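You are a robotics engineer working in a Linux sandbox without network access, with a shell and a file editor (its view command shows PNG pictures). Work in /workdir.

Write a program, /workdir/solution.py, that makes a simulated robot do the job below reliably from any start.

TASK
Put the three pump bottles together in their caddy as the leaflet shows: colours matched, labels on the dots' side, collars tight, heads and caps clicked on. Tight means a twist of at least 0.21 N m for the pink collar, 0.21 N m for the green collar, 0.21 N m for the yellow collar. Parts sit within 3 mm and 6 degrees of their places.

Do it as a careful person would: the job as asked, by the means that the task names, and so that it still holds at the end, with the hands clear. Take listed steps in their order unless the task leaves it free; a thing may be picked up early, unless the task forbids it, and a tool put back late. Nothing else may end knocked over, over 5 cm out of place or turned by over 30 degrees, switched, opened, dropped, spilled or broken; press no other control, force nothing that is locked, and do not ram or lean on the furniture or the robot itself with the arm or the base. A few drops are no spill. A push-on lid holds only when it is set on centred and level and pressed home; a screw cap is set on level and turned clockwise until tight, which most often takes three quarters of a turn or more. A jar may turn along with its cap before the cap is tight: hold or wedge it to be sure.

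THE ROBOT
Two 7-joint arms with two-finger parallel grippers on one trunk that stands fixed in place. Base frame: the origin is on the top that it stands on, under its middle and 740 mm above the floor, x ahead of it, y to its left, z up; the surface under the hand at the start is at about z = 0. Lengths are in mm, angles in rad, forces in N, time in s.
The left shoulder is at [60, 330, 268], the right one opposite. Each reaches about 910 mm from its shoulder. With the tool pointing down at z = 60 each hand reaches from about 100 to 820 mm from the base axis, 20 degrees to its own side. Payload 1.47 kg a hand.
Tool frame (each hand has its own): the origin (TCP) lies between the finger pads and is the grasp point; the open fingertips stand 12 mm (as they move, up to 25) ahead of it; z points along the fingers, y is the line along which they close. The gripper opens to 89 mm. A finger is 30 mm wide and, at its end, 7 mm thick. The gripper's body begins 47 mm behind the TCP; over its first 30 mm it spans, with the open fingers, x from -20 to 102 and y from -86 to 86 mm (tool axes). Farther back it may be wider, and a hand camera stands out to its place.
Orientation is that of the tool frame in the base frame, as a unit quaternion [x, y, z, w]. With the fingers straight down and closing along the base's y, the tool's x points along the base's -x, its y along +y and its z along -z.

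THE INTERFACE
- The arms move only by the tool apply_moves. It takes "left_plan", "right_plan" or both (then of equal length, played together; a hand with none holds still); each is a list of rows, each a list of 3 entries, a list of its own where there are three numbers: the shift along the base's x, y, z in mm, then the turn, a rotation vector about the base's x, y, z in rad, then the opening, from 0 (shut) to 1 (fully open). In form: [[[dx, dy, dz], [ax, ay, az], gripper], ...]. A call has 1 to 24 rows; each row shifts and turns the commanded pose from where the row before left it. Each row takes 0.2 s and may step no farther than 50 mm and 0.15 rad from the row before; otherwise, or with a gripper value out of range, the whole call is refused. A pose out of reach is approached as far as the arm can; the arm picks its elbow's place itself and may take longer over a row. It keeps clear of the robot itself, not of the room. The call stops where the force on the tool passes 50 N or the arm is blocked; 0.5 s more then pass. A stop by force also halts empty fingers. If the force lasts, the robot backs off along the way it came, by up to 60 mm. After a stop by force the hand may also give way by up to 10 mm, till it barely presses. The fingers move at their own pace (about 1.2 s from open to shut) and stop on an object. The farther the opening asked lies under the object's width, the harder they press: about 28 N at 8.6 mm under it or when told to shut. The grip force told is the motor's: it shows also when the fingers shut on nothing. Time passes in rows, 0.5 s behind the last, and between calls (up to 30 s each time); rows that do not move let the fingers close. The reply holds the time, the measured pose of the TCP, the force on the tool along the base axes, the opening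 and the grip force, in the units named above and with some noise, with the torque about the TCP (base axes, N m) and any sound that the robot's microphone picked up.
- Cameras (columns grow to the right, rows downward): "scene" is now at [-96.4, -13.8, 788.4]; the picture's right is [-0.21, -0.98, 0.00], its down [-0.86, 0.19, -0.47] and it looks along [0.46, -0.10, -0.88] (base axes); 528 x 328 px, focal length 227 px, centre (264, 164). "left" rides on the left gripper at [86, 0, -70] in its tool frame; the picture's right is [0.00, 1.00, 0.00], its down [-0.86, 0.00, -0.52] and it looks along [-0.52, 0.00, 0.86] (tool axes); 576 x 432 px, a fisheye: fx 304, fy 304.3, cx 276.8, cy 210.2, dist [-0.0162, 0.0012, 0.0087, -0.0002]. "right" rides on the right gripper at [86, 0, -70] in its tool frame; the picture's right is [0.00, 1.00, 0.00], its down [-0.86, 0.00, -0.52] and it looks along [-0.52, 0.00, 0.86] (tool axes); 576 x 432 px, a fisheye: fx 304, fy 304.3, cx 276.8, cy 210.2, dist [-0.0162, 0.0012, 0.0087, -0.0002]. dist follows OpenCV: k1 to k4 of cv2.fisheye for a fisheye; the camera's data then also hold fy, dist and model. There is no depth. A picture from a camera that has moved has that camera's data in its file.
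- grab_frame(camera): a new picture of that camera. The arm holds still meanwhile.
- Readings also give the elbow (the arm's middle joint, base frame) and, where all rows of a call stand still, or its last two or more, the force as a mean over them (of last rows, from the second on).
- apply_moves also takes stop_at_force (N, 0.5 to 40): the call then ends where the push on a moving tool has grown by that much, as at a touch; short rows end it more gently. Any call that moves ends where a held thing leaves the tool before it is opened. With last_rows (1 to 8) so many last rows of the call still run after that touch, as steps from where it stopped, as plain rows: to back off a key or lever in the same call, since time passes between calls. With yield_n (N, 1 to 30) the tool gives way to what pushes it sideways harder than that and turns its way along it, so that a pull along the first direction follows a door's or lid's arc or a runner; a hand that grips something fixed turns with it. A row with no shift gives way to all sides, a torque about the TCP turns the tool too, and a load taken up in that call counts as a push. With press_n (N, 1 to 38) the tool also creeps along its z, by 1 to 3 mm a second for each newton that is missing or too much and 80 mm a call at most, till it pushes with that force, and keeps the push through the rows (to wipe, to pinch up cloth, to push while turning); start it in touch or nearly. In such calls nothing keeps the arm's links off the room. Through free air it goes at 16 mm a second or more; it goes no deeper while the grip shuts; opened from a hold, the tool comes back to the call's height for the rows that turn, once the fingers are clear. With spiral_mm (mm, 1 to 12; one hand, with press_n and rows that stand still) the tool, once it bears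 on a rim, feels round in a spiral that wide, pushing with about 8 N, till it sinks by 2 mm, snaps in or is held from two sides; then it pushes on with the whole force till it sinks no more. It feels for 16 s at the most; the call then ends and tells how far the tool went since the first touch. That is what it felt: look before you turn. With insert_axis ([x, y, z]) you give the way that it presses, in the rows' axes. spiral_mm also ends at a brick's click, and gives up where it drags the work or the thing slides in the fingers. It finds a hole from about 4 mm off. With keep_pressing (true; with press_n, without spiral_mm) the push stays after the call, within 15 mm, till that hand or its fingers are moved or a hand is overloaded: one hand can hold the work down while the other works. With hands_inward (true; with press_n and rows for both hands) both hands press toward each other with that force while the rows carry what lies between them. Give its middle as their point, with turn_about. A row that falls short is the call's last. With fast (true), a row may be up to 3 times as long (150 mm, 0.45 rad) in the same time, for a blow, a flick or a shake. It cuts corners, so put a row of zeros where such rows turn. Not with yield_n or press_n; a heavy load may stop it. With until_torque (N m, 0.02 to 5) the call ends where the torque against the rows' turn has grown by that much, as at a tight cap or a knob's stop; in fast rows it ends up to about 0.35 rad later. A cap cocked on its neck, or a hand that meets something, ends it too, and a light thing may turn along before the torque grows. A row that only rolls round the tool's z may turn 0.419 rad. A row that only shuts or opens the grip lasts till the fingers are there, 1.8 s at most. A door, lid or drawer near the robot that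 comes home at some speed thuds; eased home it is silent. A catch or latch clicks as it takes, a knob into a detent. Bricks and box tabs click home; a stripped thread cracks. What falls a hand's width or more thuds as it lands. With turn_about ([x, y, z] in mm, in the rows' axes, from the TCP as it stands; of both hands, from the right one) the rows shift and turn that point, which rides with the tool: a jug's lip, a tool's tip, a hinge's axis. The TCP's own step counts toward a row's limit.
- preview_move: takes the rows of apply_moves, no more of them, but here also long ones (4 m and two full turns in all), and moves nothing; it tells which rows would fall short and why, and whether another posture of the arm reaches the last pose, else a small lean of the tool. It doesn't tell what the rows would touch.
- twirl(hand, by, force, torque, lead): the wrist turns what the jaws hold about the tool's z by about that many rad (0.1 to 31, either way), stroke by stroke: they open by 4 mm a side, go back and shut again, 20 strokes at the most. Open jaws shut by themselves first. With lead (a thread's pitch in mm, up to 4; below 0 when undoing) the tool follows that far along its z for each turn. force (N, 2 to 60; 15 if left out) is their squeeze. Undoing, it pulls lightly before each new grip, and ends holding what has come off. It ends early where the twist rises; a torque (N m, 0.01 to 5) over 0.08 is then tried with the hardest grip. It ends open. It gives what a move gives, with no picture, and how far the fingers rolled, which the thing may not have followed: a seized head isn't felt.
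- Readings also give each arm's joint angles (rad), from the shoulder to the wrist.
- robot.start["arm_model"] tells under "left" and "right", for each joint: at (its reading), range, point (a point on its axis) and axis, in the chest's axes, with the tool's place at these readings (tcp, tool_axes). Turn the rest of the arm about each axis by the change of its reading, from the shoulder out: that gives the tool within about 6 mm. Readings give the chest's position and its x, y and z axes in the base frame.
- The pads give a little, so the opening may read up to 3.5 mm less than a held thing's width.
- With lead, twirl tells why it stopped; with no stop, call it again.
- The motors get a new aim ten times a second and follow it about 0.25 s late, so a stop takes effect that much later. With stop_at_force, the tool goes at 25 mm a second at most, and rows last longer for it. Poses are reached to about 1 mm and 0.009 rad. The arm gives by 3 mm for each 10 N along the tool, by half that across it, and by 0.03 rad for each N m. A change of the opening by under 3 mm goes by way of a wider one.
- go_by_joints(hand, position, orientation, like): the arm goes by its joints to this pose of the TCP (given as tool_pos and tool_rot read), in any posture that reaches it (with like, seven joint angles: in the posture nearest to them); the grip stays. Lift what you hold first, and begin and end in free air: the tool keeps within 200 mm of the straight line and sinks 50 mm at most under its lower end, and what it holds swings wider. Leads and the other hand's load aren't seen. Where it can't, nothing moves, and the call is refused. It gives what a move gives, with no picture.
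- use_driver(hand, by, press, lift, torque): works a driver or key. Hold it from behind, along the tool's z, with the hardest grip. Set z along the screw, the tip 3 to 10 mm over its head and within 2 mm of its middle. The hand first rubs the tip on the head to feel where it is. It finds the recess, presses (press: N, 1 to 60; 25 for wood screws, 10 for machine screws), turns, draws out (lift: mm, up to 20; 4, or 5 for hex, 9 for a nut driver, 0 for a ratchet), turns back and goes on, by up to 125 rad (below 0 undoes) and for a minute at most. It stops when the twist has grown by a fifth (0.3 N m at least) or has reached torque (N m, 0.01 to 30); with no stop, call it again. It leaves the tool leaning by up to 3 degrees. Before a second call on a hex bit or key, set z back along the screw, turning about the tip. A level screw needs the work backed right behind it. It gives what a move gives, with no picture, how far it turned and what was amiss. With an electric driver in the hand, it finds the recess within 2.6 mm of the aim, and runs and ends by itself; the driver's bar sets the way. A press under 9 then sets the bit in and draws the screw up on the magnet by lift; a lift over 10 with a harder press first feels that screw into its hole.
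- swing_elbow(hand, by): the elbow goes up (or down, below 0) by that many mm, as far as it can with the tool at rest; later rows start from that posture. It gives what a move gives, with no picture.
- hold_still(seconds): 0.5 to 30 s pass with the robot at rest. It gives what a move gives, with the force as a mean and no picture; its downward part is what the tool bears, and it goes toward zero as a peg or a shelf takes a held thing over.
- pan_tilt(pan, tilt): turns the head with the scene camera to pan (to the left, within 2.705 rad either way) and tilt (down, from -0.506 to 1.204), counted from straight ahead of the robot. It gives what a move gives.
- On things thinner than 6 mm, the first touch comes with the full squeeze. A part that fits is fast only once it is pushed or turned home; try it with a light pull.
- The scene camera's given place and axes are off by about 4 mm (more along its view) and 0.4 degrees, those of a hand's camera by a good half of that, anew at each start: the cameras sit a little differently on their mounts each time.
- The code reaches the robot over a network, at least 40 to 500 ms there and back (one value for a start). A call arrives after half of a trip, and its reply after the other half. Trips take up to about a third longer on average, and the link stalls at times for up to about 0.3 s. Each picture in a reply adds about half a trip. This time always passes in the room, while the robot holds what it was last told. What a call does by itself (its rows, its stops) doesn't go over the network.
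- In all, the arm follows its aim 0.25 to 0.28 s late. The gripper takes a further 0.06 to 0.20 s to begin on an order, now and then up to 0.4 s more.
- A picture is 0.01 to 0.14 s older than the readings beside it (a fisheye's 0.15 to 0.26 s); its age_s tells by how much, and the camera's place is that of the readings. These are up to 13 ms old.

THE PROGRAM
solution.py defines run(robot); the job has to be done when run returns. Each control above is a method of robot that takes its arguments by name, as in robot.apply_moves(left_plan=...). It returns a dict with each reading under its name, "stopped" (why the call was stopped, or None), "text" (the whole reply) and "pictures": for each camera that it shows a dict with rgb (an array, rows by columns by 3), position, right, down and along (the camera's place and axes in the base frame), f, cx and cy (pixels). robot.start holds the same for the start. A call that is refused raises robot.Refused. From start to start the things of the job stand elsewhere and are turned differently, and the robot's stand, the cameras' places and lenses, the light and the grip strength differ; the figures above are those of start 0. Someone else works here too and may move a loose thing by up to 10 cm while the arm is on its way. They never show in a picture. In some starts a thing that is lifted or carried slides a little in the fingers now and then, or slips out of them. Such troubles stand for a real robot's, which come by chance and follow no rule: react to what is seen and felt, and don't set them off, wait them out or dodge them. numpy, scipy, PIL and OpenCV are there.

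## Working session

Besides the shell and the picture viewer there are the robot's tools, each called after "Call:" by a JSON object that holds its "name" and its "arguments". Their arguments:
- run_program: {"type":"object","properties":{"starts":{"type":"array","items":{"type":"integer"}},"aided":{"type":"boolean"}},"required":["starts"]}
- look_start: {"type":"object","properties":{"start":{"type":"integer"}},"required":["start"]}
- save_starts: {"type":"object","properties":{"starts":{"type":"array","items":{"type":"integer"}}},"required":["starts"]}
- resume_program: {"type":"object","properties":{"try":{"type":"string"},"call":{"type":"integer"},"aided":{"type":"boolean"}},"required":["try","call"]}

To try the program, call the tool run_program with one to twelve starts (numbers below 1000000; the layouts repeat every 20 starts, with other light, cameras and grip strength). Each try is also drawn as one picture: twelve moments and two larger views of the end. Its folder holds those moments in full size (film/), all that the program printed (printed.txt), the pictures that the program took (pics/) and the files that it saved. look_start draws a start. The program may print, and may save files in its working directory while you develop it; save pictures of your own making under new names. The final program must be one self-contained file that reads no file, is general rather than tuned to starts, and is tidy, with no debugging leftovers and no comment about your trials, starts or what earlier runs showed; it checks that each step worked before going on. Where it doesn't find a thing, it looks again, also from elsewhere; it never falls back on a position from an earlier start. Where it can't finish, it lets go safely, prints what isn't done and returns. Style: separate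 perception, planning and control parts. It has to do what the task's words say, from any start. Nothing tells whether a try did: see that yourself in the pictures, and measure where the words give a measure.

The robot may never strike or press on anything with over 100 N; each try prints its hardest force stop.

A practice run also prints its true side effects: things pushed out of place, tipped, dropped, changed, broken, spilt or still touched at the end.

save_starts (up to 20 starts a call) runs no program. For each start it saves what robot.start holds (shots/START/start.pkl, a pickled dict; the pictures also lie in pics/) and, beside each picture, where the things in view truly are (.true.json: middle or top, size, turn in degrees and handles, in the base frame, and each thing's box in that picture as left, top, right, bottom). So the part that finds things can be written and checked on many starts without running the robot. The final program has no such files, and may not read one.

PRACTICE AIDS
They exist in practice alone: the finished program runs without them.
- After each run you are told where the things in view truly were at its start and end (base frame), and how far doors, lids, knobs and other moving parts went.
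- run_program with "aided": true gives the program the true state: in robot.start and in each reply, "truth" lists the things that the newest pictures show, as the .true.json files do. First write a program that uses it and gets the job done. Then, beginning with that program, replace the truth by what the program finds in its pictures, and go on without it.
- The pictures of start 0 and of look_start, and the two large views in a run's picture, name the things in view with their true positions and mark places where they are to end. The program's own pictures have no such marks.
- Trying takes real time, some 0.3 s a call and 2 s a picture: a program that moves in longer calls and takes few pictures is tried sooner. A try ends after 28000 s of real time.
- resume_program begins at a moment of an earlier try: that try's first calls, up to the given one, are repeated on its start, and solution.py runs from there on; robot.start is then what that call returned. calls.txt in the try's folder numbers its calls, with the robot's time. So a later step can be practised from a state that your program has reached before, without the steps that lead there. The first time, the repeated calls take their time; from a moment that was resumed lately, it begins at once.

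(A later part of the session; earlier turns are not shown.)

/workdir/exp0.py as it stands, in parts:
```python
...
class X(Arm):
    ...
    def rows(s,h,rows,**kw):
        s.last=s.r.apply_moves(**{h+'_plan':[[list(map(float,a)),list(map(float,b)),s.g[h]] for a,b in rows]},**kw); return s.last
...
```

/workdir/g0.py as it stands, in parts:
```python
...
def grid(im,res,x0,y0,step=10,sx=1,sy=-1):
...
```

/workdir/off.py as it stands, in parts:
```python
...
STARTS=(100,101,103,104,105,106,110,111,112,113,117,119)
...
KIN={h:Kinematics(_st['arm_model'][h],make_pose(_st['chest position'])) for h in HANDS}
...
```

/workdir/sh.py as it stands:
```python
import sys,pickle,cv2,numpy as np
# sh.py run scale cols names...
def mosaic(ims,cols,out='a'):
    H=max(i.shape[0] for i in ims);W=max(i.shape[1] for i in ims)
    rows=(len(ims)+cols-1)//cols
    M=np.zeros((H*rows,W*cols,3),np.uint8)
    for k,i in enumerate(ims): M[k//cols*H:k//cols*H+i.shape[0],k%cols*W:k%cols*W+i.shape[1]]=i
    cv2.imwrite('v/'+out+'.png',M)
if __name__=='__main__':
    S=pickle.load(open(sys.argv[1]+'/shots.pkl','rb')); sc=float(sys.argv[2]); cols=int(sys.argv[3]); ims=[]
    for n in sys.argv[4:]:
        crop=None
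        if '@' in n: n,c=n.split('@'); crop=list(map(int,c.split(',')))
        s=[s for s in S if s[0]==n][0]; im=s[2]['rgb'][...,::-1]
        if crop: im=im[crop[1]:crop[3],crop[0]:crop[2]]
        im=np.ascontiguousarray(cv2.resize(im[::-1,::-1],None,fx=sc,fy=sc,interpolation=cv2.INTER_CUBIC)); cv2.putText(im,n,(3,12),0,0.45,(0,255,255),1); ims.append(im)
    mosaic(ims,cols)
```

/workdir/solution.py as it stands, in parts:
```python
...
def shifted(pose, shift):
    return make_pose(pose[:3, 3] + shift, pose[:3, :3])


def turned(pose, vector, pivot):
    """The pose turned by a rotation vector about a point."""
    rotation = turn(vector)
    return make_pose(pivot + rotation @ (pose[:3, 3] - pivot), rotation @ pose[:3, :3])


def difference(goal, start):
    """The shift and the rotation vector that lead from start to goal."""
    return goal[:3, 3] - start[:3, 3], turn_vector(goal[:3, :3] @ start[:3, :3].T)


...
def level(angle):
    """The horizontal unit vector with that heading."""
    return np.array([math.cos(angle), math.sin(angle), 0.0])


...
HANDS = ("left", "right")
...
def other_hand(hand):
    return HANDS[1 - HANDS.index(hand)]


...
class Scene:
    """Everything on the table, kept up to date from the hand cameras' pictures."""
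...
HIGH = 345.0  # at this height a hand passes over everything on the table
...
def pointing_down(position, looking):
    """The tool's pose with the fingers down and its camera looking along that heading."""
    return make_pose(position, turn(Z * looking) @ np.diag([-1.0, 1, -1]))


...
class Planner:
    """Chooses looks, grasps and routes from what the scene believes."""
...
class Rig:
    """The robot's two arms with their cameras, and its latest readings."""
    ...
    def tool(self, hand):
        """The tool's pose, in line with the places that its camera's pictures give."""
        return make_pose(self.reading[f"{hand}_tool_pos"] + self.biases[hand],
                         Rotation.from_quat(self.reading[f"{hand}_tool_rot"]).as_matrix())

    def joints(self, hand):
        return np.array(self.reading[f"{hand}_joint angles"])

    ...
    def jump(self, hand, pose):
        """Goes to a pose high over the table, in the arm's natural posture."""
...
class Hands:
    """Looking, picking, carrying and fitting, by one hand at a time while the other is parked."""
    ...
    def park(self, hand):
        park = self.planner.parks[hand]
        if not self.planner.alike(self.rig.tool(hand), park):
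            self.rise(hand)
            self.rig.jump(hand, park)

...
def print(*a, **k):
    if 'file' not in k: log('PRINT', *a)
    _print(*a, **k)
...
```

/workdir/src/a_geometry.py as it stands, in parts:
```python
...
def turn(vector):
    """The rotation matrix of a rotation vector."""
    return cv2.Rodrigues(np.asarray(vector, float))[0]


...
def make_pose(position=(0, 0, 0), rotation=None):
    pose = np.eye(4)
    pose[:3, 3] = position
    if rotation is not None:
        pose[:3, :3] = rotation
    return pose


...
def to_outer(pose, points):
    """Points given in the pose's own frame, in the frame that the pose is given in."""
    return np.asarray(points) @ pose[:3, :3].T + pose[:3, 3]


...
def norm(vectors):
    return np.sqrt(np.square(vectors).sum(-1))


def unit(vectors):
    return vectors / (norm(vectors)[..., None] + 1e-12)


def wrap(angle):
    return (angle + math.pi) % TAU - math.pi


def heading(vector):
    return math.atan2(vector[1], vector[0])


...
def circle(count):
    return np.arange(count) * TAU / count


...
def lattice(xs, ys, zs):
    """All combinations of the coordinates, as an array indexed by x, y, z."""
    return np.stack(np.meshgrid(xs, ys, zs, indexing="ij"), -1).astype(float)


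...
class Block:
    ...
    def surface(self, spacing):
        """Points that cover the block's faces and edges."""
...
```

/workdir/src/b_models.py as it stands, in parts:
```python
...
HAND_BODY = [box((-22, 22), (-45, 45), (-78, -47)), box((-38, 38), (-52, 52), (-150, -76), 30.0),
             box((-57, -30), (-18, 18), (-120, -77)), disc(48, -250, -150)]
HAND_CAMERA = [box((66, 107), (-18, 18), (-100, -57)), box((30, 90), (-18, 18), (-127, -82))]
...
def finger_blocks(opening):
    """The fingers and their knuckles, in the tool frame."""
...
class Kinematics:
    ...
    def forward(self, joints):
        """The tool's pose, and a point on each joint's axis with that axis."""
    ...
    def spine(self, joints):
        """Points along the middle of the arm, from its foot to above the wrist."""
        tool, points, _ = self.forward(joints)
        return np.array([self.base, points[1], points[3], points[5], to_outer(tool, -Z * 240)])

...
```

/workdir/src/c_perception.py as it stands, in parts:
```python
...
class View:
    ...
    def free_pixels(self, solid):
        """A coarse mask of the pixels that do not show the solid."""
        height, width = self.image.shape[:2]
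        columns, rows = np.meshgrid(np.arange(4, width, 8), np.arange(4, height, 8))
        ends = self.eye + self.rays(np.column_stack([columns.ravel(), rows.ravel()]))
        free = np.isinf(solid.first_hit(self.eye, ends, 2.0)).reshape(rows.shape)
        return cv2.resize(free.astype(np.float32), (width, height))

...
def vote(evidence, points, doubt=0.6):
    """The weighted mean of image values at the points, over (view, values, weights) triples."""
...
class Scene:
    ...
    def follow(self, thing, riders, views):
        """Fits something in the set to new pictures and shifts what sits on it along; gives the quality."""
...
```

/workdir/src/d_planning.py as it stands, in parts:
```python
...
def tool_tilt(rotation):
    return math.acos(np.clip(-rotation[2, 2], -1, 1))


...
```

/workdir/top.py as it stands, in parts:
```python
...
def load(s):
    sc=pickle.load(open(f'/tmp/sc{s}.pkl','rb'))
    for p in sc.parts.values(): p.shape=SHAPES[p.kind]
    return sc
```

View /workdir/v/a.png

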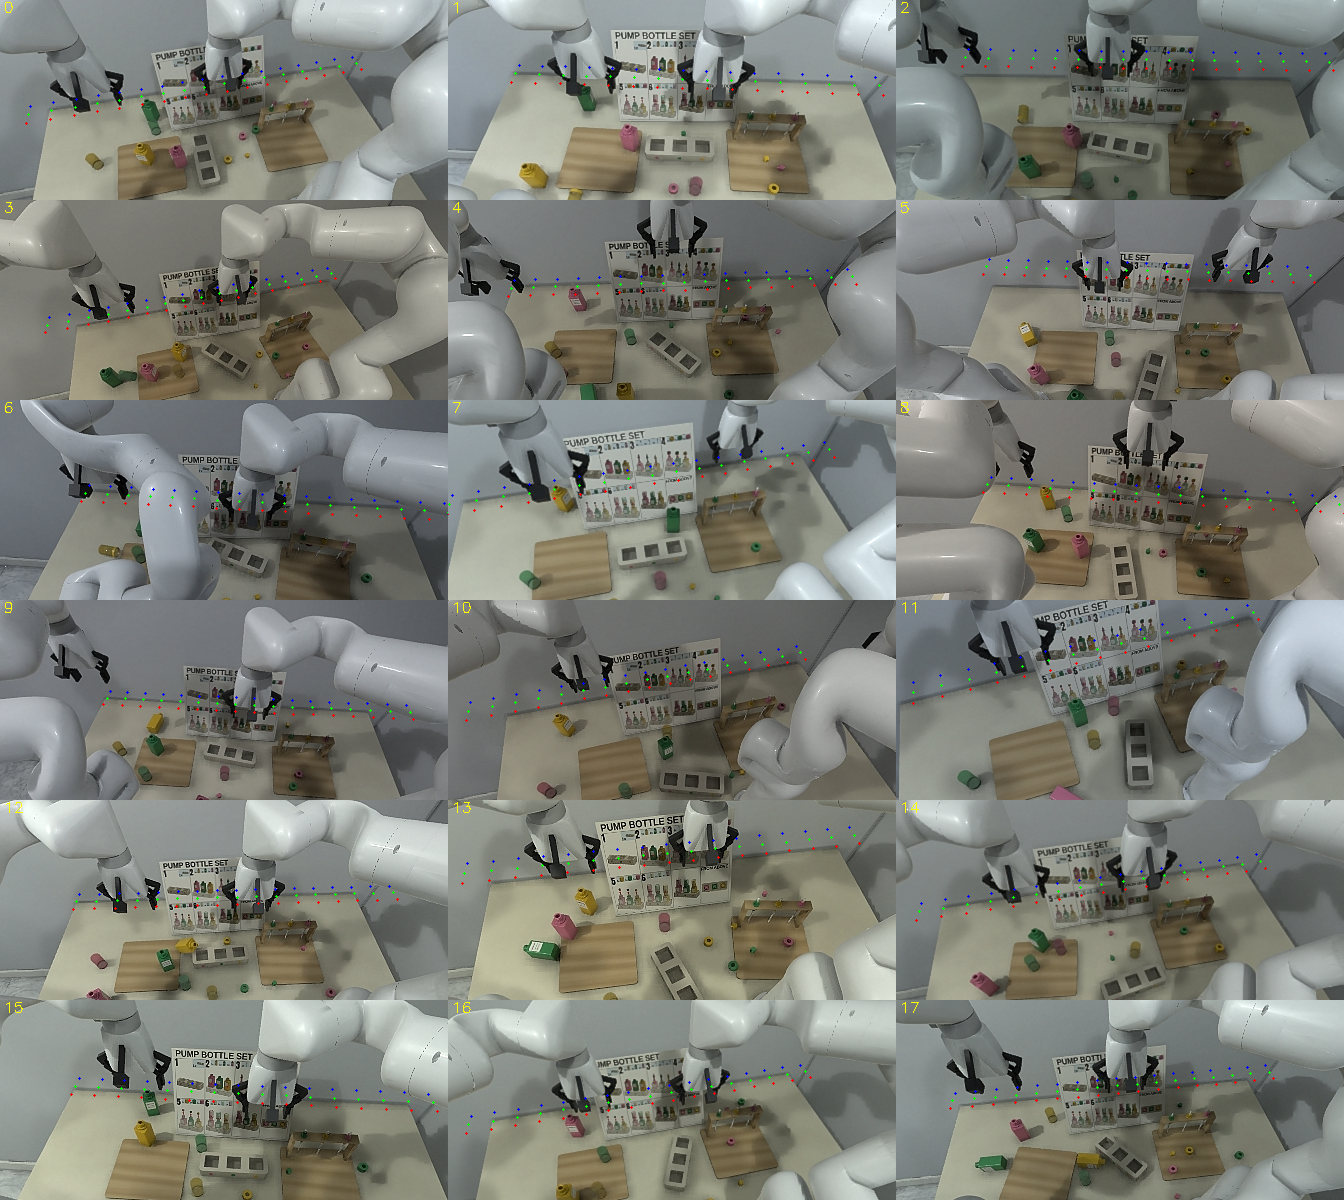

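```bash
cd /workdir && cat t2.py all2.sh; cat > w1.py <<'E'
from top import *
ims=[]
for s in STARTS:
    sc=load(s)
    g=lattice(np.arange(900,450,-3.),np.arange(760,-1000,-3.),[0])[:,:,0]
    out=np.zeros(g.shape)
    for c in range(3):
        out[...,c]=vote([(v,v.image[...,2-c].astype(float),v.free_pixels(v.robot_solid)) for v in sc.views[:16]],g,0.01)
    im=np.clip(out*1.3,0,255).astype(np.uint8)
    f=lambda p:(int((760-p[1])/3),int((900-p[0])/3))
    L=sc.leaflet.pose
    for q in ([0,-215,0],[0,215,0],[200,215,0],[200,-215,0]): cv2.circle(im,f(to_outer(L,q)),2,(0,0,255),-1)
    for x in (600,700,800): cv2.line(im,f([x,760]),f([x,740]),(0,255,0))
    cv2.putText(im,f'{s} {L[:2,3].round()} {np.degrees(heading(L[:3,0])):.1f}',(30,12),0,.45,(0,255,255)); ims.append(im)
mosaic(ims,2)
E
python3 w1.py
```

```text
from off import *
for s in map(int,sys.argv[1:]):
    shots=pickle.load(open(f'runs/010_start{s}/shots.pkl','rb')); T=pickle.load(open(f'runs/010_start{s}/truth.pkl','rb'))
    sc=Scene(); addv(sc,shots,lambda n:n[:2] in('sr','sl')); t=time.time()
    sc.learn_table_colour(); q=sc.find_caddy(); sc.calibrate(); sc.find_leaflet(); t1=time.time()
    L=T.get('bottle leaflet'); print('==',s,'leaflet',None if sc.leaflet.pose is None else (to_outer(sc.leaflet.pose,[100,0,0])[:2],round(np.degrees(heading(sc.leaflet.pose[:3,0]))-90)),L and (L['centre'][:2],L['yaw']),f'{t1-t:.1f}s')
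    addv(sc,shots,lambda n:n[:2] in('cr','cl')); sc.calibrate(); m=sc.orient_caddy(); t2=time.time(); print(' caddy q %.2f %.2f dots %.2f'%(q,sc.quality(sc.caddy,sc.views_of(sc.caddy,8)),m),err(sc.caddy,T)[0],f'{t2-t1:.1f}s')
    sc.find_boards(); print(' boards',[(b.pose[:2,3].round(),round(np.degrees(heading(b.pose[:3,0]))-90)) for b in sc.boards],[T[n]['centre'][:2] for n in('bottle board','pump board') if n in T],f'{time.time()-t2:.1f}s')
    qs=[];t=time.time()
    for k in('bottle','pump','cap','collar','head'):
        for c in COLOURS:
            p=sc.parts[k,c]; q=sc.find(p).quality; e,bad=err(p,T); qs.append(q)
            if bad and k!='head': print('   ',p.name,'q %.2f'%q,e)
        if k=='pump': sc.find_rack(); qs[-3:]=[sc.refine(sc.parts[k,c]).quality for c in COLOURS]
    print(' q',np.array(qs),f'{time.time()-t:.1f}s')
    c0=[np.concatenate(difference(c.offset,np.eye(4)))*[1,1,1,1e3,1e3,1e3] for c in sc.cameras.values()]
    sc.calibrate()
    c1=[np.concatenate(difference(c.offset,np.eye(4)))*[1,1,1,1e3,1e3,1e3] for c in sc.cameras.values()]
    print(' dcal',(np.ravel(c1)-np.ravel(c0)).round(1))
    addv(sc,shots,lambda n:n[:2] not in('cr','cl','sr','sl')); 
    for c in COLOURS:
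        p=sc.parts['head',c]; q=sc.find(p).quality; e,bad=err(p,T)
        if bad or tilt_of(p.pose)>.01: print('   ',p.name,'q %.2f'%q,e,p.pose is not None and [v.name for v in sc.views_of(p,2)])
    pickle.dump(sc,open(f'/tmp/sc{s}.pkl','wb'))
(python3 t2.py 100 101 103 104 105 106 > /tmp/o1 &  python3 t2.py 110 111 112 113 117 119 > /tmp/o2; wait); cat /tmp/o1 /tmp/o2 | grep -v "boards\|dcal\|caddy q\|yaw[-+]9[0-9]$" | sed 's/array//' | cut -c1-150
```

View /workdir/v/a.png

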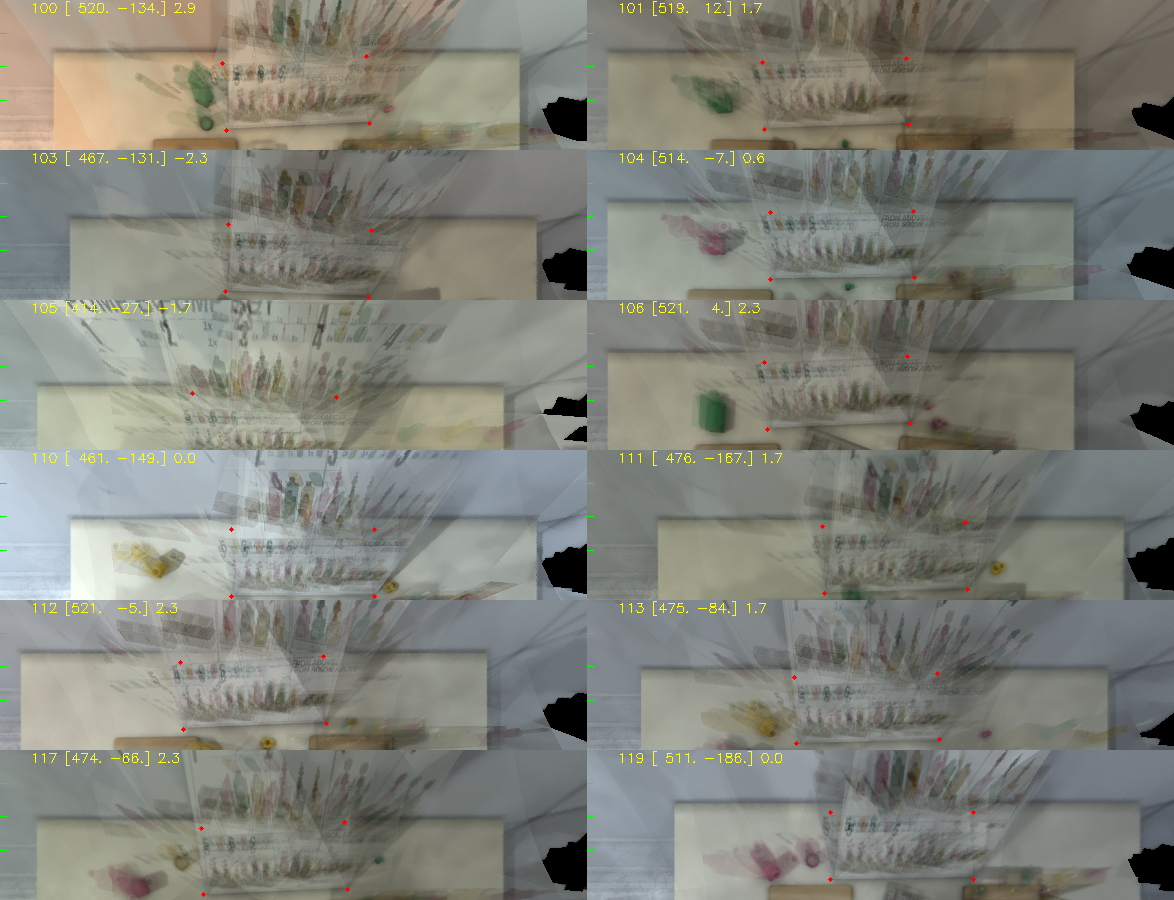

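```bash
cd /workdir && cp solution.py /tmp/sol_dev_013.py; cat > x1.py <<'E'

# ---- experiment
import json, time
def run(robot):
    sc=Scene(); rig=Rig(robot,sc); pl=Planner(sc,rig.arms); H=Hands(rig,sc,pl)
    for h in HANDS: H.park(h)
    rng=np.random.default_rng(int(robot.start['left_tool_pos'][0]*10))
    out=open('pv.txt','w')
    def pv(hand,poses,tag):
        P=[rig.tool(hand)]+poses; rows=[]
        for a,b in zip(P,P[1:]):
            d=difference(b,a); rows.append([d[0].tolist(),d[1].tolist(),rig.openings[hand]/89])
        try: r=robot.preview_move(**{hand+'_plan':rows}); t=r['text']
        except robot.Refused as e: t='REF '+str(e); r={}
        out.write(json.dumps(dict(tag=tag,hand=hand,poses=[p.round(4).tolist() for p in P],text=t,keys=list(r),q={h:rig.joints(h).tolist() for h in HANDS}))+'\n'); out.flush()
        return t
    t0=time.time()
    for hand in HANDS:
        s=1 if hand=='left' else -1
        ob=rig.arms[other_hand(hand)].base; mb=rig.arms[hand].base
        rig.jump(hand,pointing_down((330,s*100,HIGH),-s*0.7))
        for i in range(220):
            bearing=s*rng.uniform(0.1,1.45); look=-s*0.7+rng.uniform(-3,3); z=rng.choice([30,70,150,250,345])
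            a=pointing_down(ob+330*level(bearing)+Z*z,look); b=pointing_down(ob+90*level(bearing)+Z*z,look)
            t=pv(hand,[a,b],'other')
            if i<2 and hand=='left': print(t)
        rig.jump(hand,pointing_down(mb+[330,0,HIGH],0))
        for i in range(260):
            bearing=rng.uniform(-1.5,1.5); rel=rng.uniform(-2.9,2.9); z=rng.choice([20,60,110,200,345]); tilt=rng.choice([0,0,0.25,0.5,0.75,1.0]) if z<150 else 0
            a0=pointing_down(mb+330*level(bearing)+Z*250,bearing+rel*0.5)
            a=pointing_down(mb+330*level(bearing)+Z*z,bearing+rel); a=turned(a,level(bearing+math.pi/2)*tilt,a[:3,3]); b=shifted(a,-280*level(bearing))
            t=pv(hand,[a0,a,b],'own')
            if i<2 and hand=='left': print(t)
        H.park(hand)
    print(time.time()-t0)
E
cat src/[a-f]_*.py x1.py > solution.py; python3 - <<'E'
import pickle
st=pickle.load(open('/workdir/shots/3/start.pkl','rb')); print(st['arm_model']['left'])
import json,glob,numpy as np
for s in range(20):
    T=json.load(open(glob.glob(f'/workdir/shots/{s}/pics/*scene*.true.json')[0]))
    T=T if isinstance(T,list) else T.get('things',T)
    print(s,[(t['name'],round(min(np.hypot(t['centre'][0]-60,t['centre'][1]-y) for y in(330,-330))),t.get('tilt')) for t in T if 'centre' in t and min(np.hypot(t['centre'][0]-60,t['centre'][1]-y) for y in(330,-330))<215 and 'board' not in t['name']])
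E
```

```text
{'at': [0.65572, -0.37943, -0.27018, 2.13035, -0.10088, 1.37898, -2.71783], 'range': [[-3.05433, 3.05433], [-2.02458, 2.05949], [-3.05433, 3.05433], [-0.05236, 3.15905], [-3.05433, 3.05433], [-1.65806, 3.10669], [-3.05433, 3.05433]], 'point': [[60.0, 330.0, 0.0], [60.0, 330.0, 0.0], [-26.0, 396.2, 272.2], [19.8, 378.6, 290.9], [342.9, 241.6, 301.3], [342.9, 241.6, 301.3], [412.2, 210.4, 204.3]], 'axis': [[0.0, 0.0, -1.0], [0.6097, 0.7926, 0.0], [0.2935, -0.2258, -0.9289], [0.3911, 0.915, -0.0988], [-0.8951, 0.4032, 0.1906], [0.4107, 0.9118, 0.0], [0.0, 0.0, 1.0]], 'slides': [False, False, False, False, False, False, False], 'tcp': [412.2, 210.4, 54.5], 'tool_axes': [[-1.0, -0.0005, 0.0], [-0.0005, 1.0, 0.0], [0.0, 0.0, -1.0]]}
0 [('pink travel cap', 136, 0), ('green pump head', 166, 0)]
1 [('green collar', 125, 0), ('yellow collar', 203, 0), ('yellow travel cap', 135, 90)]
2 [('green bottle', 151, 0), ('yellow bottle', 173, 0), ('pink pump head', 191, 0), ('yellow pump head', 184, 0)]
3 [('pink pump head', 121, 0), ('green pump head', 196, 90), ('yellow pump head', 151, 0)]
4 [('green bottle', 124, 90), ('green collar', 165, 0)]
5 [('pink bottle', 115, 0), ('green bottle', 171, 0), ('pink collar', 95, 0), ('pink pump head', 105, 0), ('yellow collar', 148, 0), ('yellow pump head', 143, 90)]
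6 [('pink bottle', 153, 0)]
7 [('pink bottle', 139, 90), ('pink collar', 158, 0), ('green pump head', 161, 0)]
8 [('yellow travel cap', 165, 0)]
9 [('yellow collar', 159, 0)]
10 [('pink bottle', 109, 0), ('pink pump head', 95, 0), ('green pump head', 134, 0), ('yellow pump head', 133, 90)]
11 [('yellow bottle', 115, 0), ('green collar', 163, 0)]
12 [('pink bottle', 176, 0), ('pink collar', 176, 0)]
13 [('green collar', 181, 21), ('green pump head', 206, 0), ('green travel cap', 194, 0), ('yellow travel cap', 205, 0)]
14 [('yellow bottle', 197, 90), ('pink collar', 148, 0)]
15 [('pink bottle', 118, 0), ('pink collar', 124, 0)]
16 [('green pump head', 202, 0), ('yellow collar', 163, 0), ('yellow pump head', 164, 0)]
17 [('pink collar', 196, 0), ('pink pump head', 111, 0)]
18 [('yellow bottle', 195, 0)]
19 [('green bottle', 188, 0), ('green pump head', 126, 0)]
```

Call:
{"name": "run_program", "arguments": {"starts": [100]}}

```text
start 100: the program crashed; ended at 7 s after 3 calls; force stops 0; side effects: none; picture: runs/014_start100/film.png
truly, at the start (base frame, mm): bottle caddy middle [344.0, -35.0, 20.0], turned -179.0 degrees; pink bottle middle [353.0, 59.0, 61.0], turned -163.0 degrees; pink pump middle [448.0, -461.0, 83.0], turned -90.0 degrees; green bottle middle [605.0, 148.0, 53.0], turned 63.0 degrees; green pump middle [449.0, -321.0, 83.0], turned -90.0 degrees; yellow bottle middle [390.0, 182.0, 61.0], turned -113.0 degrees; yellow pump middle [448.0, -391.0, 83.0], turned -90.0 degrees; pink collar middle [422.0, -208.0, 9.0], turned -14.0 degrees; pink pump head middle [568.0, -396.0, 8.0], turned -151.0 degrees; pink travel cap middle [192.0, 303.0, 32.0], turned -38.0 degrees; green collar middle [436.0, -268.0, 17.0],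 turned 33.0 degrees; green pump head middle [152.0, -468.0, 8.0], turned -163.0 degrees; green travel cap middle [528.0, 141.0, 32.0], turned -129.0 degrees; yellow collar middle [325.0, -123.0, 9.0], turned 24.0 degrees; yellow pump head middle [330.0, -202.0, 8.0], turned 178.0 degrees; yellow travel cap middle [412.0, 374.0, 32.0], turned 88.0 degrees
truly, at the end (base frame, mm): bottle caddy middle [344.0, -35.0, 20.0], turned -179.0 degrees; pink bottle middle [353.0, 59.0, 61.0], turned -163.0 degrees; pink pump middle [448.0, -461.0, 83.0], turned -90.0 degrees; green bottle middle [605.0, 148.0, 53.0], turned 63.0 degrees; green pump middle [449.0, -321.0, 83.0], turned -90.0 degrees; yellow bottle middle [390.0, 182.0, 61.0], turned -113.0 degrees; yellow pump middle [448.0, -391.0, 83.0], turned -90.0 degrees; pink collar middle [422.0, -208.0, 9.0], turned -14.0 degrees; pink pump head middle [568.0, -396.0, 8.0], turned -151.0 degrees; pink travel cap middle [192.0, 303.0, 32.0], turned -38.0 degrees; green collar middle [436.0, -268.0, 17.0], turned 33.0 degrees; green pump head middle [152.0, -468.0, 8.0], turned -163.0 degrees; green travel cap middle [528.0, 141.0, 32.0], turned -129.0 degrees; yellow collar middle [325.0, -123.0, 9.0], turned 24.0 degrees; yellow pump head middle [330.0, -202.0, 8.0], turned 178.0 degrees; yellow travel cap middle [412.0, 374.0, 32.0], turned 88.0 degrees
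Traceback (most recent call last):
  File "solution.py", line 2222, in run
    rig.jump(hand,pointing_down((330,s*100,HIGH),-s*0.7))
    ~~~~~~~~^^^^^^^^^^^^^^^^^^^^^^^^^^^^^^^^^^^^^^^^^^^^^
  File "solution.py", line 1772, in jump
    raise Setback(f"the {hand} hand did not arrive: {stopped}")
<run_path>.Setback: the left hand did not arrive: out of reach
```

```bash
cd /workdir && sed -i 's/rig.jump(hand,pointing_down((330,s\*100,HIGH),-s\*0.7))/rig.jump(hand,pointing_down((330,s*100,HIGH),-s*0.7+math.pi))/; s/look=-s\*0.7+rng.uniform(-3,3)/look=-s*0.7+math.pi+rng.uniform(-2.7,2.7)/; s/rig.jump(hand,pointing_down(mb+\[330,0,HIGH\],0))/rig.jump(hand,pointing_down(mb+[330,0,HIGH],math.pi))/; s/bearing+rel\*0.5)/math.pi+bearing*0.7+rel*0.5)/; s/Z\*z,bearing+rel)/Z*z,math.pi+bearing+rel)/' x1.py; cat src/[a-f]_*.py x1.py > solution.py
```

```text
(no output)
```

Call:
{"name": "run_program", "arguments": {"starts": [100], "aided": true}}

```text
start 100: the program ran to its end; ended at 267 s after 969 calls; force stops 0; side effects: none; picture: runs/015_start100/film.png
truly, at the start (base frame, mm): bottle caddy middle [344.0, -35.0, 20.0], turned -179.0 degrees; pink bottle middle [353.0, 59.0, 61.0], turned -163.0 degrees; pink pump middle [448.0, -461.0, 83.0], turned -90.0 degrees; green bottle middle [605.0, 148.0, 53.0], turned 63.0 degrees; green pump middle [449.0, -321.0, 83.0], turned -90.0 degrees; yellow bottle middle [390.0, 182.0, 61.0], turned -113.0 degrees; yellow pump middle [448.0, -391.0, 83.0], turned -90.0 degrees; pink collar middle [422.0, -208.0, 9.0], turned -14.0 degrees; pink pump head middle [568.0, -396.0, 8.0], turned -151.0 degrees; pink travel cap middle [192.0, 303.0, 32.0], turned -38.0 degrees; green collar middle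 [436.0, -268.0, 17.0], turned 33.0 degrees; green pump head middle [152.0, -468.0, 8.0], turned -163.0 degrees; green travel cap middle [528.0, 141.0, 32.0], turned -129.0 degrees; yellow collar middle [325.0, -123.0, 9.0], turned 24.0 degrees; yellow pump head middle [330.0, -202.0, 8.0], turned 178.0 degrees; yellow travel cap middle [412.0, 374.0, 32.0], turned 88.0 degrees
truly, at the end (base frame, mm): bottle caddy middle [344.0, -35.0, 20.0], turned -179.0 degrees; pink bottle middle [353.0, 59.0, 61.0], turned -163.0 degrees; pink pump middle [448.0, -461.0, 83.0], turned -90.0 degrees; green bottle middle [605.0, 148.0, 53.0], turned 63.0 degrees; green pump middle [449.0, -321.0, 83.0], turned -90.0 degrees; yellow bottle middle [390.0, 182.0, 61.0], turned -113.0 degrees; yellow pump middle [448.0, -391.0, 83.0], turned -90.0 degrees; pink collar middle [422.0, -208.0, 9.0], turned -14.0 degrees; pink pump head middle [568.0, -396.0, 8.0], turned -151.0 degrees; pink travel cap middle [192.0, 303.0, 32.0], turned -38.0 degrees; green collar middle [436.0, -268.0, 17.0], turned 33.0 degrees; green pump head middle [152.0, -468.0, 8.0], turned -163.0 degrees; green travel cap middle [528.0, 141.0, 32.0], turned -129.0 degrees; yellow collar middle [325.0, -123.0, 9.0], turned 24.0 degrees; yellow pump head middle [330.0, -202.0, 8.0], turned 178.0 degrees; yellow travel cap middle [412.0, 374.0, 32.0], turned 88.0 degrees
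left hand would fall short: row 2 (row 2: the arm would meet the other arm; short by 72.0 mm and 0.0 rad; no clear posture reaches the last pose from here)
left hand would fall short: row 2 (row 2: the arm would meet the other arm; short by 91.0 mm and 0.0 rad; no clear posture reaches the last pose from here)
every row is in reach
left hand would fall short: row 3 (row 3: the arm would meet the robot's body; short by 74.0 mm and 0.0 rad; no clear posture reaches the last pose from here)
457.92015409469604
```

```bash
cd /workdir && cat > w2.py <<'E'
from off import *
import json,re,collections
D=[json.loads(l) for l in open('runs/015_start100/pv.txt')]
print(D[0]['keys'])
C=collections.Counter((d['tag'],re.sub(r'[\d.]+','N',d['text']).replace('left','X').replace('right','X')[:230]) for d in D)
for k,v in C.most_common(25): print(v,k)
E
python3 w2.py
```

```text
['stopped', 'text', 'left hand would fall short', 'truth', 'pictures']
394 ('other', 'X hand would fall short: row N (row N: the arm would meet the other arm; short by N mm and N rad; no clear posture reaches the last pose from here)')
320 ('own', "X hand would fall short: row N (row N: the arm would meet the robot's body; short by N mm and N rad; no clear posture reaches the last pose from here)")
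105 ('own', 'every row is in reach')
47 ('own', 'X hand would fall short: row N (row N: joint N, N at its end (N is at the shoulder); short by N mm and N rad; no clear posture reaches the last pose from here)')
39 ('own', 'X hand would fall short: row N (row N: joint N at its end (N is at the shoulder); short by N mm and N rad; no clear posture reaches the last pose from here)')
16 ('other', 'X hand would fall short: row N, N (row N: the arm is stretched; short by N mm and N rad; no clear posture reaches the last pose from here)')
14 ('other', "X hand would fall short: row N (row N: the arm would meet the robot's body; short by N mm and N rad; no clear posture reaches the last pose from here)")
6 ('other', 'X hand would fall short: row N (row N: the arm would meet the other arm; short by N mm and N rad; no clear posture reaches the last pose from here; it does with the tool turned by [N, N, N] rad about the base axes)')
5 ('other', 'X hand would fall short: row N (row N: the arm would meet the other arm; short by N mm and N rad; no clear posture reaches the last pose from here; it does with the tool turned by [-N, N, N] rad about the base axes)')
5 ('own', "X hand would fall short: row N, N (row N: the arm would meet the robot's body; short by N mm and N rad; no clear posture reaches the last pose from here)")
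4 ('own', 'X hand would fall short: row N, N (row N: the arm would meet the other arm; short by N mm and N rad; no clear posture reaches the last pose from here)')
2 ('other', 'X hand would fall short: row N, N (row N: the arm is stretched; short by N mm and N rad; no clear posture reaches the last pose from here; it does with the tool turned by [-N, N, N] rad about the base axes)')
2 ('other', 'X hand would fall short: row N (row N: the arm would meet the other arm; short by N mm and N rad; no clear posture reaches the last pose from here; it does with the tool turned by [-N, -N, N] rad about the base axes)')
1 ('other', "X hand would fall short: row N, N (row N: the arm would meet the robot's body; short by N mm and N rad; no clear posture reaches the last pose from here)")
```

```bash
cd /workdir && cat > w2.py <<'E'
from off import *
import json,re,collections
import matplotlib; matplotlib.use('Agg'); import matplotlib.pyplot as plt
D=[json.loads(l) for l in open('runs/015_start100/pv.txt')]
R=[]
for d in D:
    P=np.array(d['poses']); m=re.search(r'short: row (\d) \(row \d: (.*?); short by ([\d.]+) mm and ([\d.]+)',d['text'])
    if m and int(m[1])==len(P)-1:
        b=P[-1]; T=shifted(b,unit(P[-2][:3,3]-b[:3,3])*float(m[3])); R.append((d,T,m[2],float(m[4])))
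    elif 'every' in d['text']: R.append((d,P[-1],'ok',0))
pickle.dump(R,open('/tmp/pv.pkl','wb'))
fig,ax=plt.subplots(3,5,figsize=(20,12))
for k,z in enumerate([30,70,150,250,345]):
    for d,T,why,a in R:
        if d['tag']=='other' and abs(T[2,3]-z)<1:
            ob=KIN[other_hand(d['hand'])].base; p=T[:3,3]-ob; rel=wrap(heading(T[:3,0])-heading(p))
            ax[0,k].plot(rel,norm(p[:2]),'o' if 'other' in why else 'x',c=plt.cm.jet(abs(heading(p))/1.5)); ax[0,k].set_title(f'other z{z}'); ax[0,k].grid(True)
for k,z in enumerate([20,60,110,200,345]):
    for d,T,why,a in R:
        if d['tag']=='own' and abs(T[2,3]-z)<1:
            ob=KIN[d['hand']].base; p=T[:3,3]-ob; tl=tool_tilt(T); T0=turned(T,-level(heading(p)+math.pi/2)*tl,T[:3,3]); rel=wrap(heading(T0[:3,0])-heading(p))
            ax[1+(tl>.1),k].plot(rel,norm(p[:2]),'o' if 'body' in why else '+' if why=='ok' else 'x',c=plt.cm.jet(tl) if tl>.1 else plt.cm.jet((heading(p)+1.5)/3)); ax[1+(tl>.1),k].set_title(f'own z{z}'); ax[1+(tl>.1),k].grid(True)
plt.tight_layout(); plt.savefig('v/a.png',dpi=70)
print(collections.Counter(w for _,_,w,_ in R))
E
python3 w2.py
```

```text
Traceback (most recent call last):
  File "/workdir/w2.py", line 3, in <module>
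    import matplotlib; matplotlib.use('Agg'); import matplotlib.pyplot as plt
    ^^^^^^^^^^^^^^^^^
ModuleNotFoundError: No module named 'matplotlib'
```

View /workdir/v/a.png

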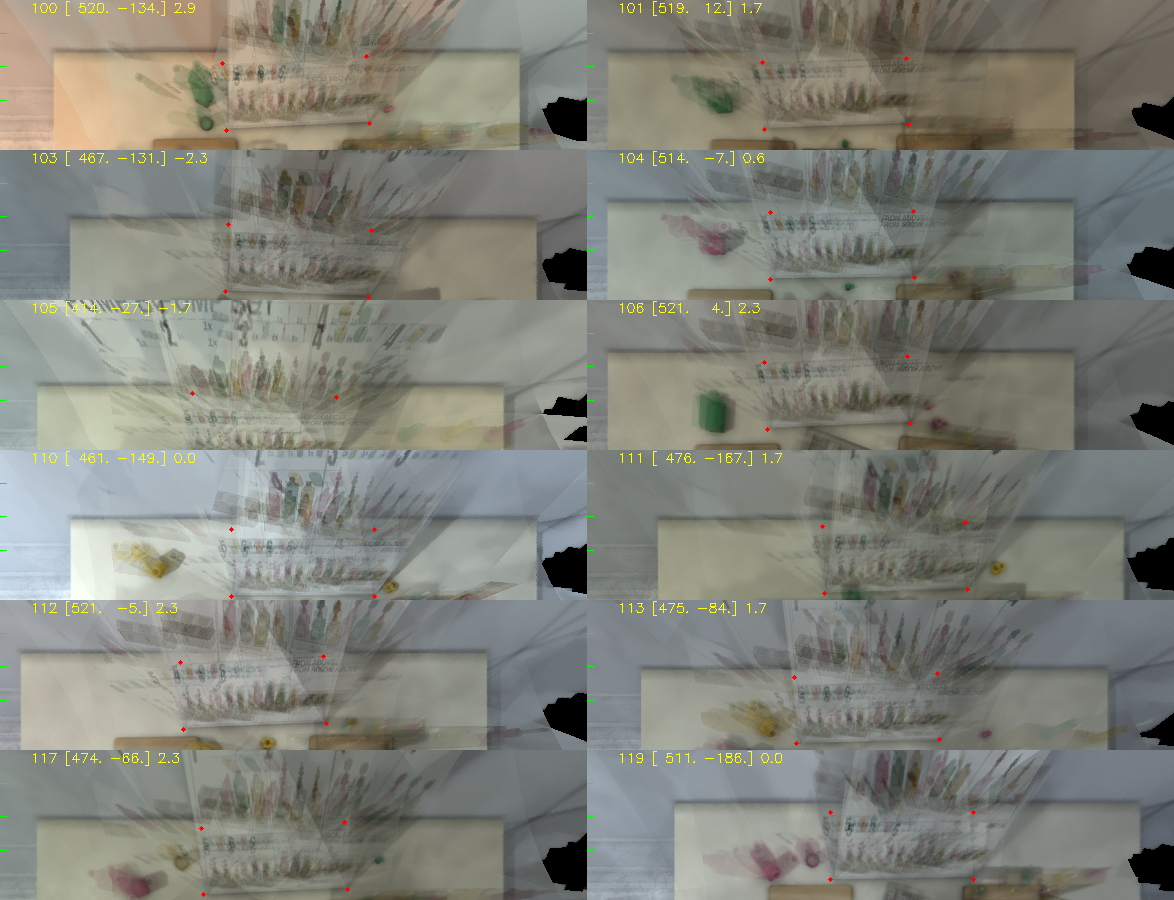

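```bash
cd /workdir && cat > plot.py <<'E'
import cv2,numpy as np
class Ax:
    def __init__(s,title,xr,yr,w=270,h=270,ys=50):
        s.im=np.full((h,w,3),255,np.uint8); s.xr,s.yr,s.w,s.h=xr,yr,w,h
        for y in np.arange(np.ceil(yr[0]/ys)*ys,yr[1],ys): cv2.line(s.im,s.f(xr[0],y),s.f(xr[1],y),(210,210,210)); cv2.putText(s.im,f'{y:g}',s.f(xr[0],y),0,.35,(0,0,0))
        cv2.line(s.im,s.f(0,yr[0]),s.f(0,yr[1]),(210,210,210)); cv2.putText(s.im,title,(60,12),0,.45,(0,0,0)); cv2.rectangle(s.im,(0,0),(w-1,h-1),(0,0,0))
    def f(s,x,y): return int((x-s.xr[0])/(s.xr[1]-s.xr[0])*s.w),int(s.h-(y-s.yr[0])/(s.yr[1]-s.yr[0])*s.h)
    def plot(s,x,y,m='o',c=0):
        col=tuple(int(v) for v in cv2.applyColorMap(np.uint8([[np.clip(c,0,1)*255]]),cv2.COLORMAP_JET)[0,0]*0.85)
        cv2.circle(s.im,s.f(x,y),2,col,-1) if m=='o' else cv2.drawMarker(s.im,s.f(x,y),col,cv2.MARKER_CROSS if m=='+' else cv2.MARKER_TILTED_CROSS,6)
E
python3 - <<'E'
s=open('/workdir/w2.py').read()
s=s.replace("import matplotlib; matplotlib.use('Agg'); import matplotlib.pyplot as plt","from plot import Ax")
s=s.replace("fig,ax=plt.subplots(3,5,figsize=(20,12))","ax={(i,k):Ax(f'{n} {z}',(-3.2,3.2),(40,320)) for i,n in enumerate(['other','own','tilt']) for k,z in enumerate([30,70,150,250,345] if i==0 else [20,60,110,200,345])}")
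import re
s=re.sub(r"; ax\[[^\]]*\]\.set_title.*","",s).replace('plt.cm.jet','')
s=s.replace("plt.tight_layout(); plt.savefig('v/a.png',dpi=70)","mosaic([a.im for a in ax.values()],5)")
open('/workdir/w2.py','w').write(s)
E
python3 w2.py
```

```text
Counter({'the arm would meet the other arm': 407, "the arm would meet the robot's body": 334, 'ok': 105, 'joint 4 at its end (1 is at the shoulder)': 39, 'joint 2, 4 at its end (1 is at the shoulder)': 32, 'joint 4, 7 at its end (1 is at the shoulder)': 15})
```

View /workdir/v/a.png

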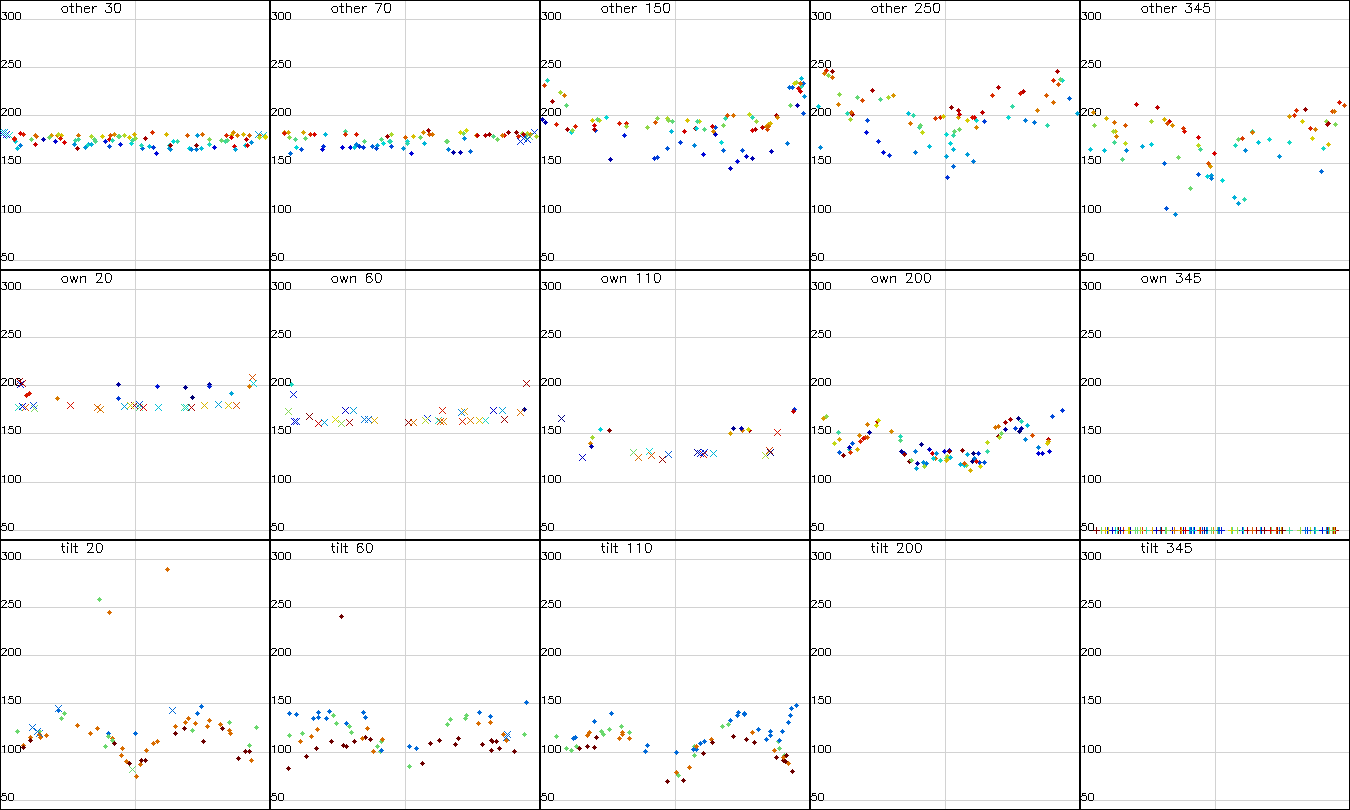

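```bash
cd /workdir && cat > w3.py <<'E'
from off import *
from plot import Ax
from scipy.optimize import least_squares
R=pickle.load(open('/tmp/pv.pkl','rb'))
def seg(P,a,b):
    t=np.clip((P-a)@(b-a)/((b-a)@(b-a)+1e-9),0,1); return norm(P-a-t[:,None]*(b-a))
hand=np.vstack([b.surface(8) for b in finger_blocks(88.7)+HAND_BODY+HAND_CAMERA])
rows=[]
for d,T,why,a in R:
    if 'meet' not in why: continue
    h=d['hand']; K=KIN[h]; q=np.array(d['q'][h]); P=np.array(d['poses']); P[-1]=T
    for A,B in zip(P,P[1:]):
        s,r=difference(B,A)
        for k in np.linspace(0,1,12)[1:]:
            if q is not None: q=K.follow(q,make_pose(A[:3,3]+s*k,turn(r*k)@A[:3,:3]),8)
    if q is None: continue
    o=other_hand(h) if 'other' in why else h
    qo=np.array(d['q'][o]) if o!=h else q
    rows.append((d['tag'],why,h,T,q,o,qo))
pickle.dump(rows,open('/tmp/pv2.pkl','wb')); print(len(rows))
ax={}
for tag,why,h,T,q,o,qo in rows:
    if (tag=='other')!=('other' in why): continue
    sp=KIN[o].spine(qo); H=to_outer(T,hand); me=KIN[h].spine(q); A=np.vstack([np.linspace(a,b,12) for a,b in zip(me[2:],me[3:])])
    dh=min(seg(H,sp[0],sp[1]).min(),seg(H,sp[1],sp[2]).min()); da=min(seg(A,sp[0],sp[1]).min(),seg(A,sp[1],sp[2]).min())
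    p=T[:3,3]-KIN[o].base; rel=wrap(heading(T[:3,1])+math.pi/2-heading(p))
    k=(tag,int(round(T[2,3])))
    if k not in ax: ax[k]=Ax(str(k),(-3.2,3.2),(30,200),ys=25)
    ax[k].plot(rel,dh,'o',abs(heading(p))/1.5 if tag=='other' else tool_tilt(T)); 
    if tag=='other': ax[k].plot(rel,da-52,'x',abs(heading(p))/1.5)
mosaic([ax[k].im for k in sorted(ax)],5)
print(KIN['left'].forward(np.array(R[-1][0]['q']['left']))[1], R[-1][0]['q'])
E
python3 w3.py
```

```text
741
[[ 60.2  330.   268.  ]
 [ 60.2  330.   268.  ]
 [-47.1  242.56 526.29]
 [-13.28 274.22 551.  ]
 [243.99 509.64 591.78]
 [243.99 509.64 591.78]
 [300.22 560.58 494.68]] {'left': [-0.684, -0.492, -0.061, 2.168, -0.03, 1.466, -1.475], 'right': [0.002, -0.501, 0.0, 2.176, 0.0, 1.466, 0.002]}
```

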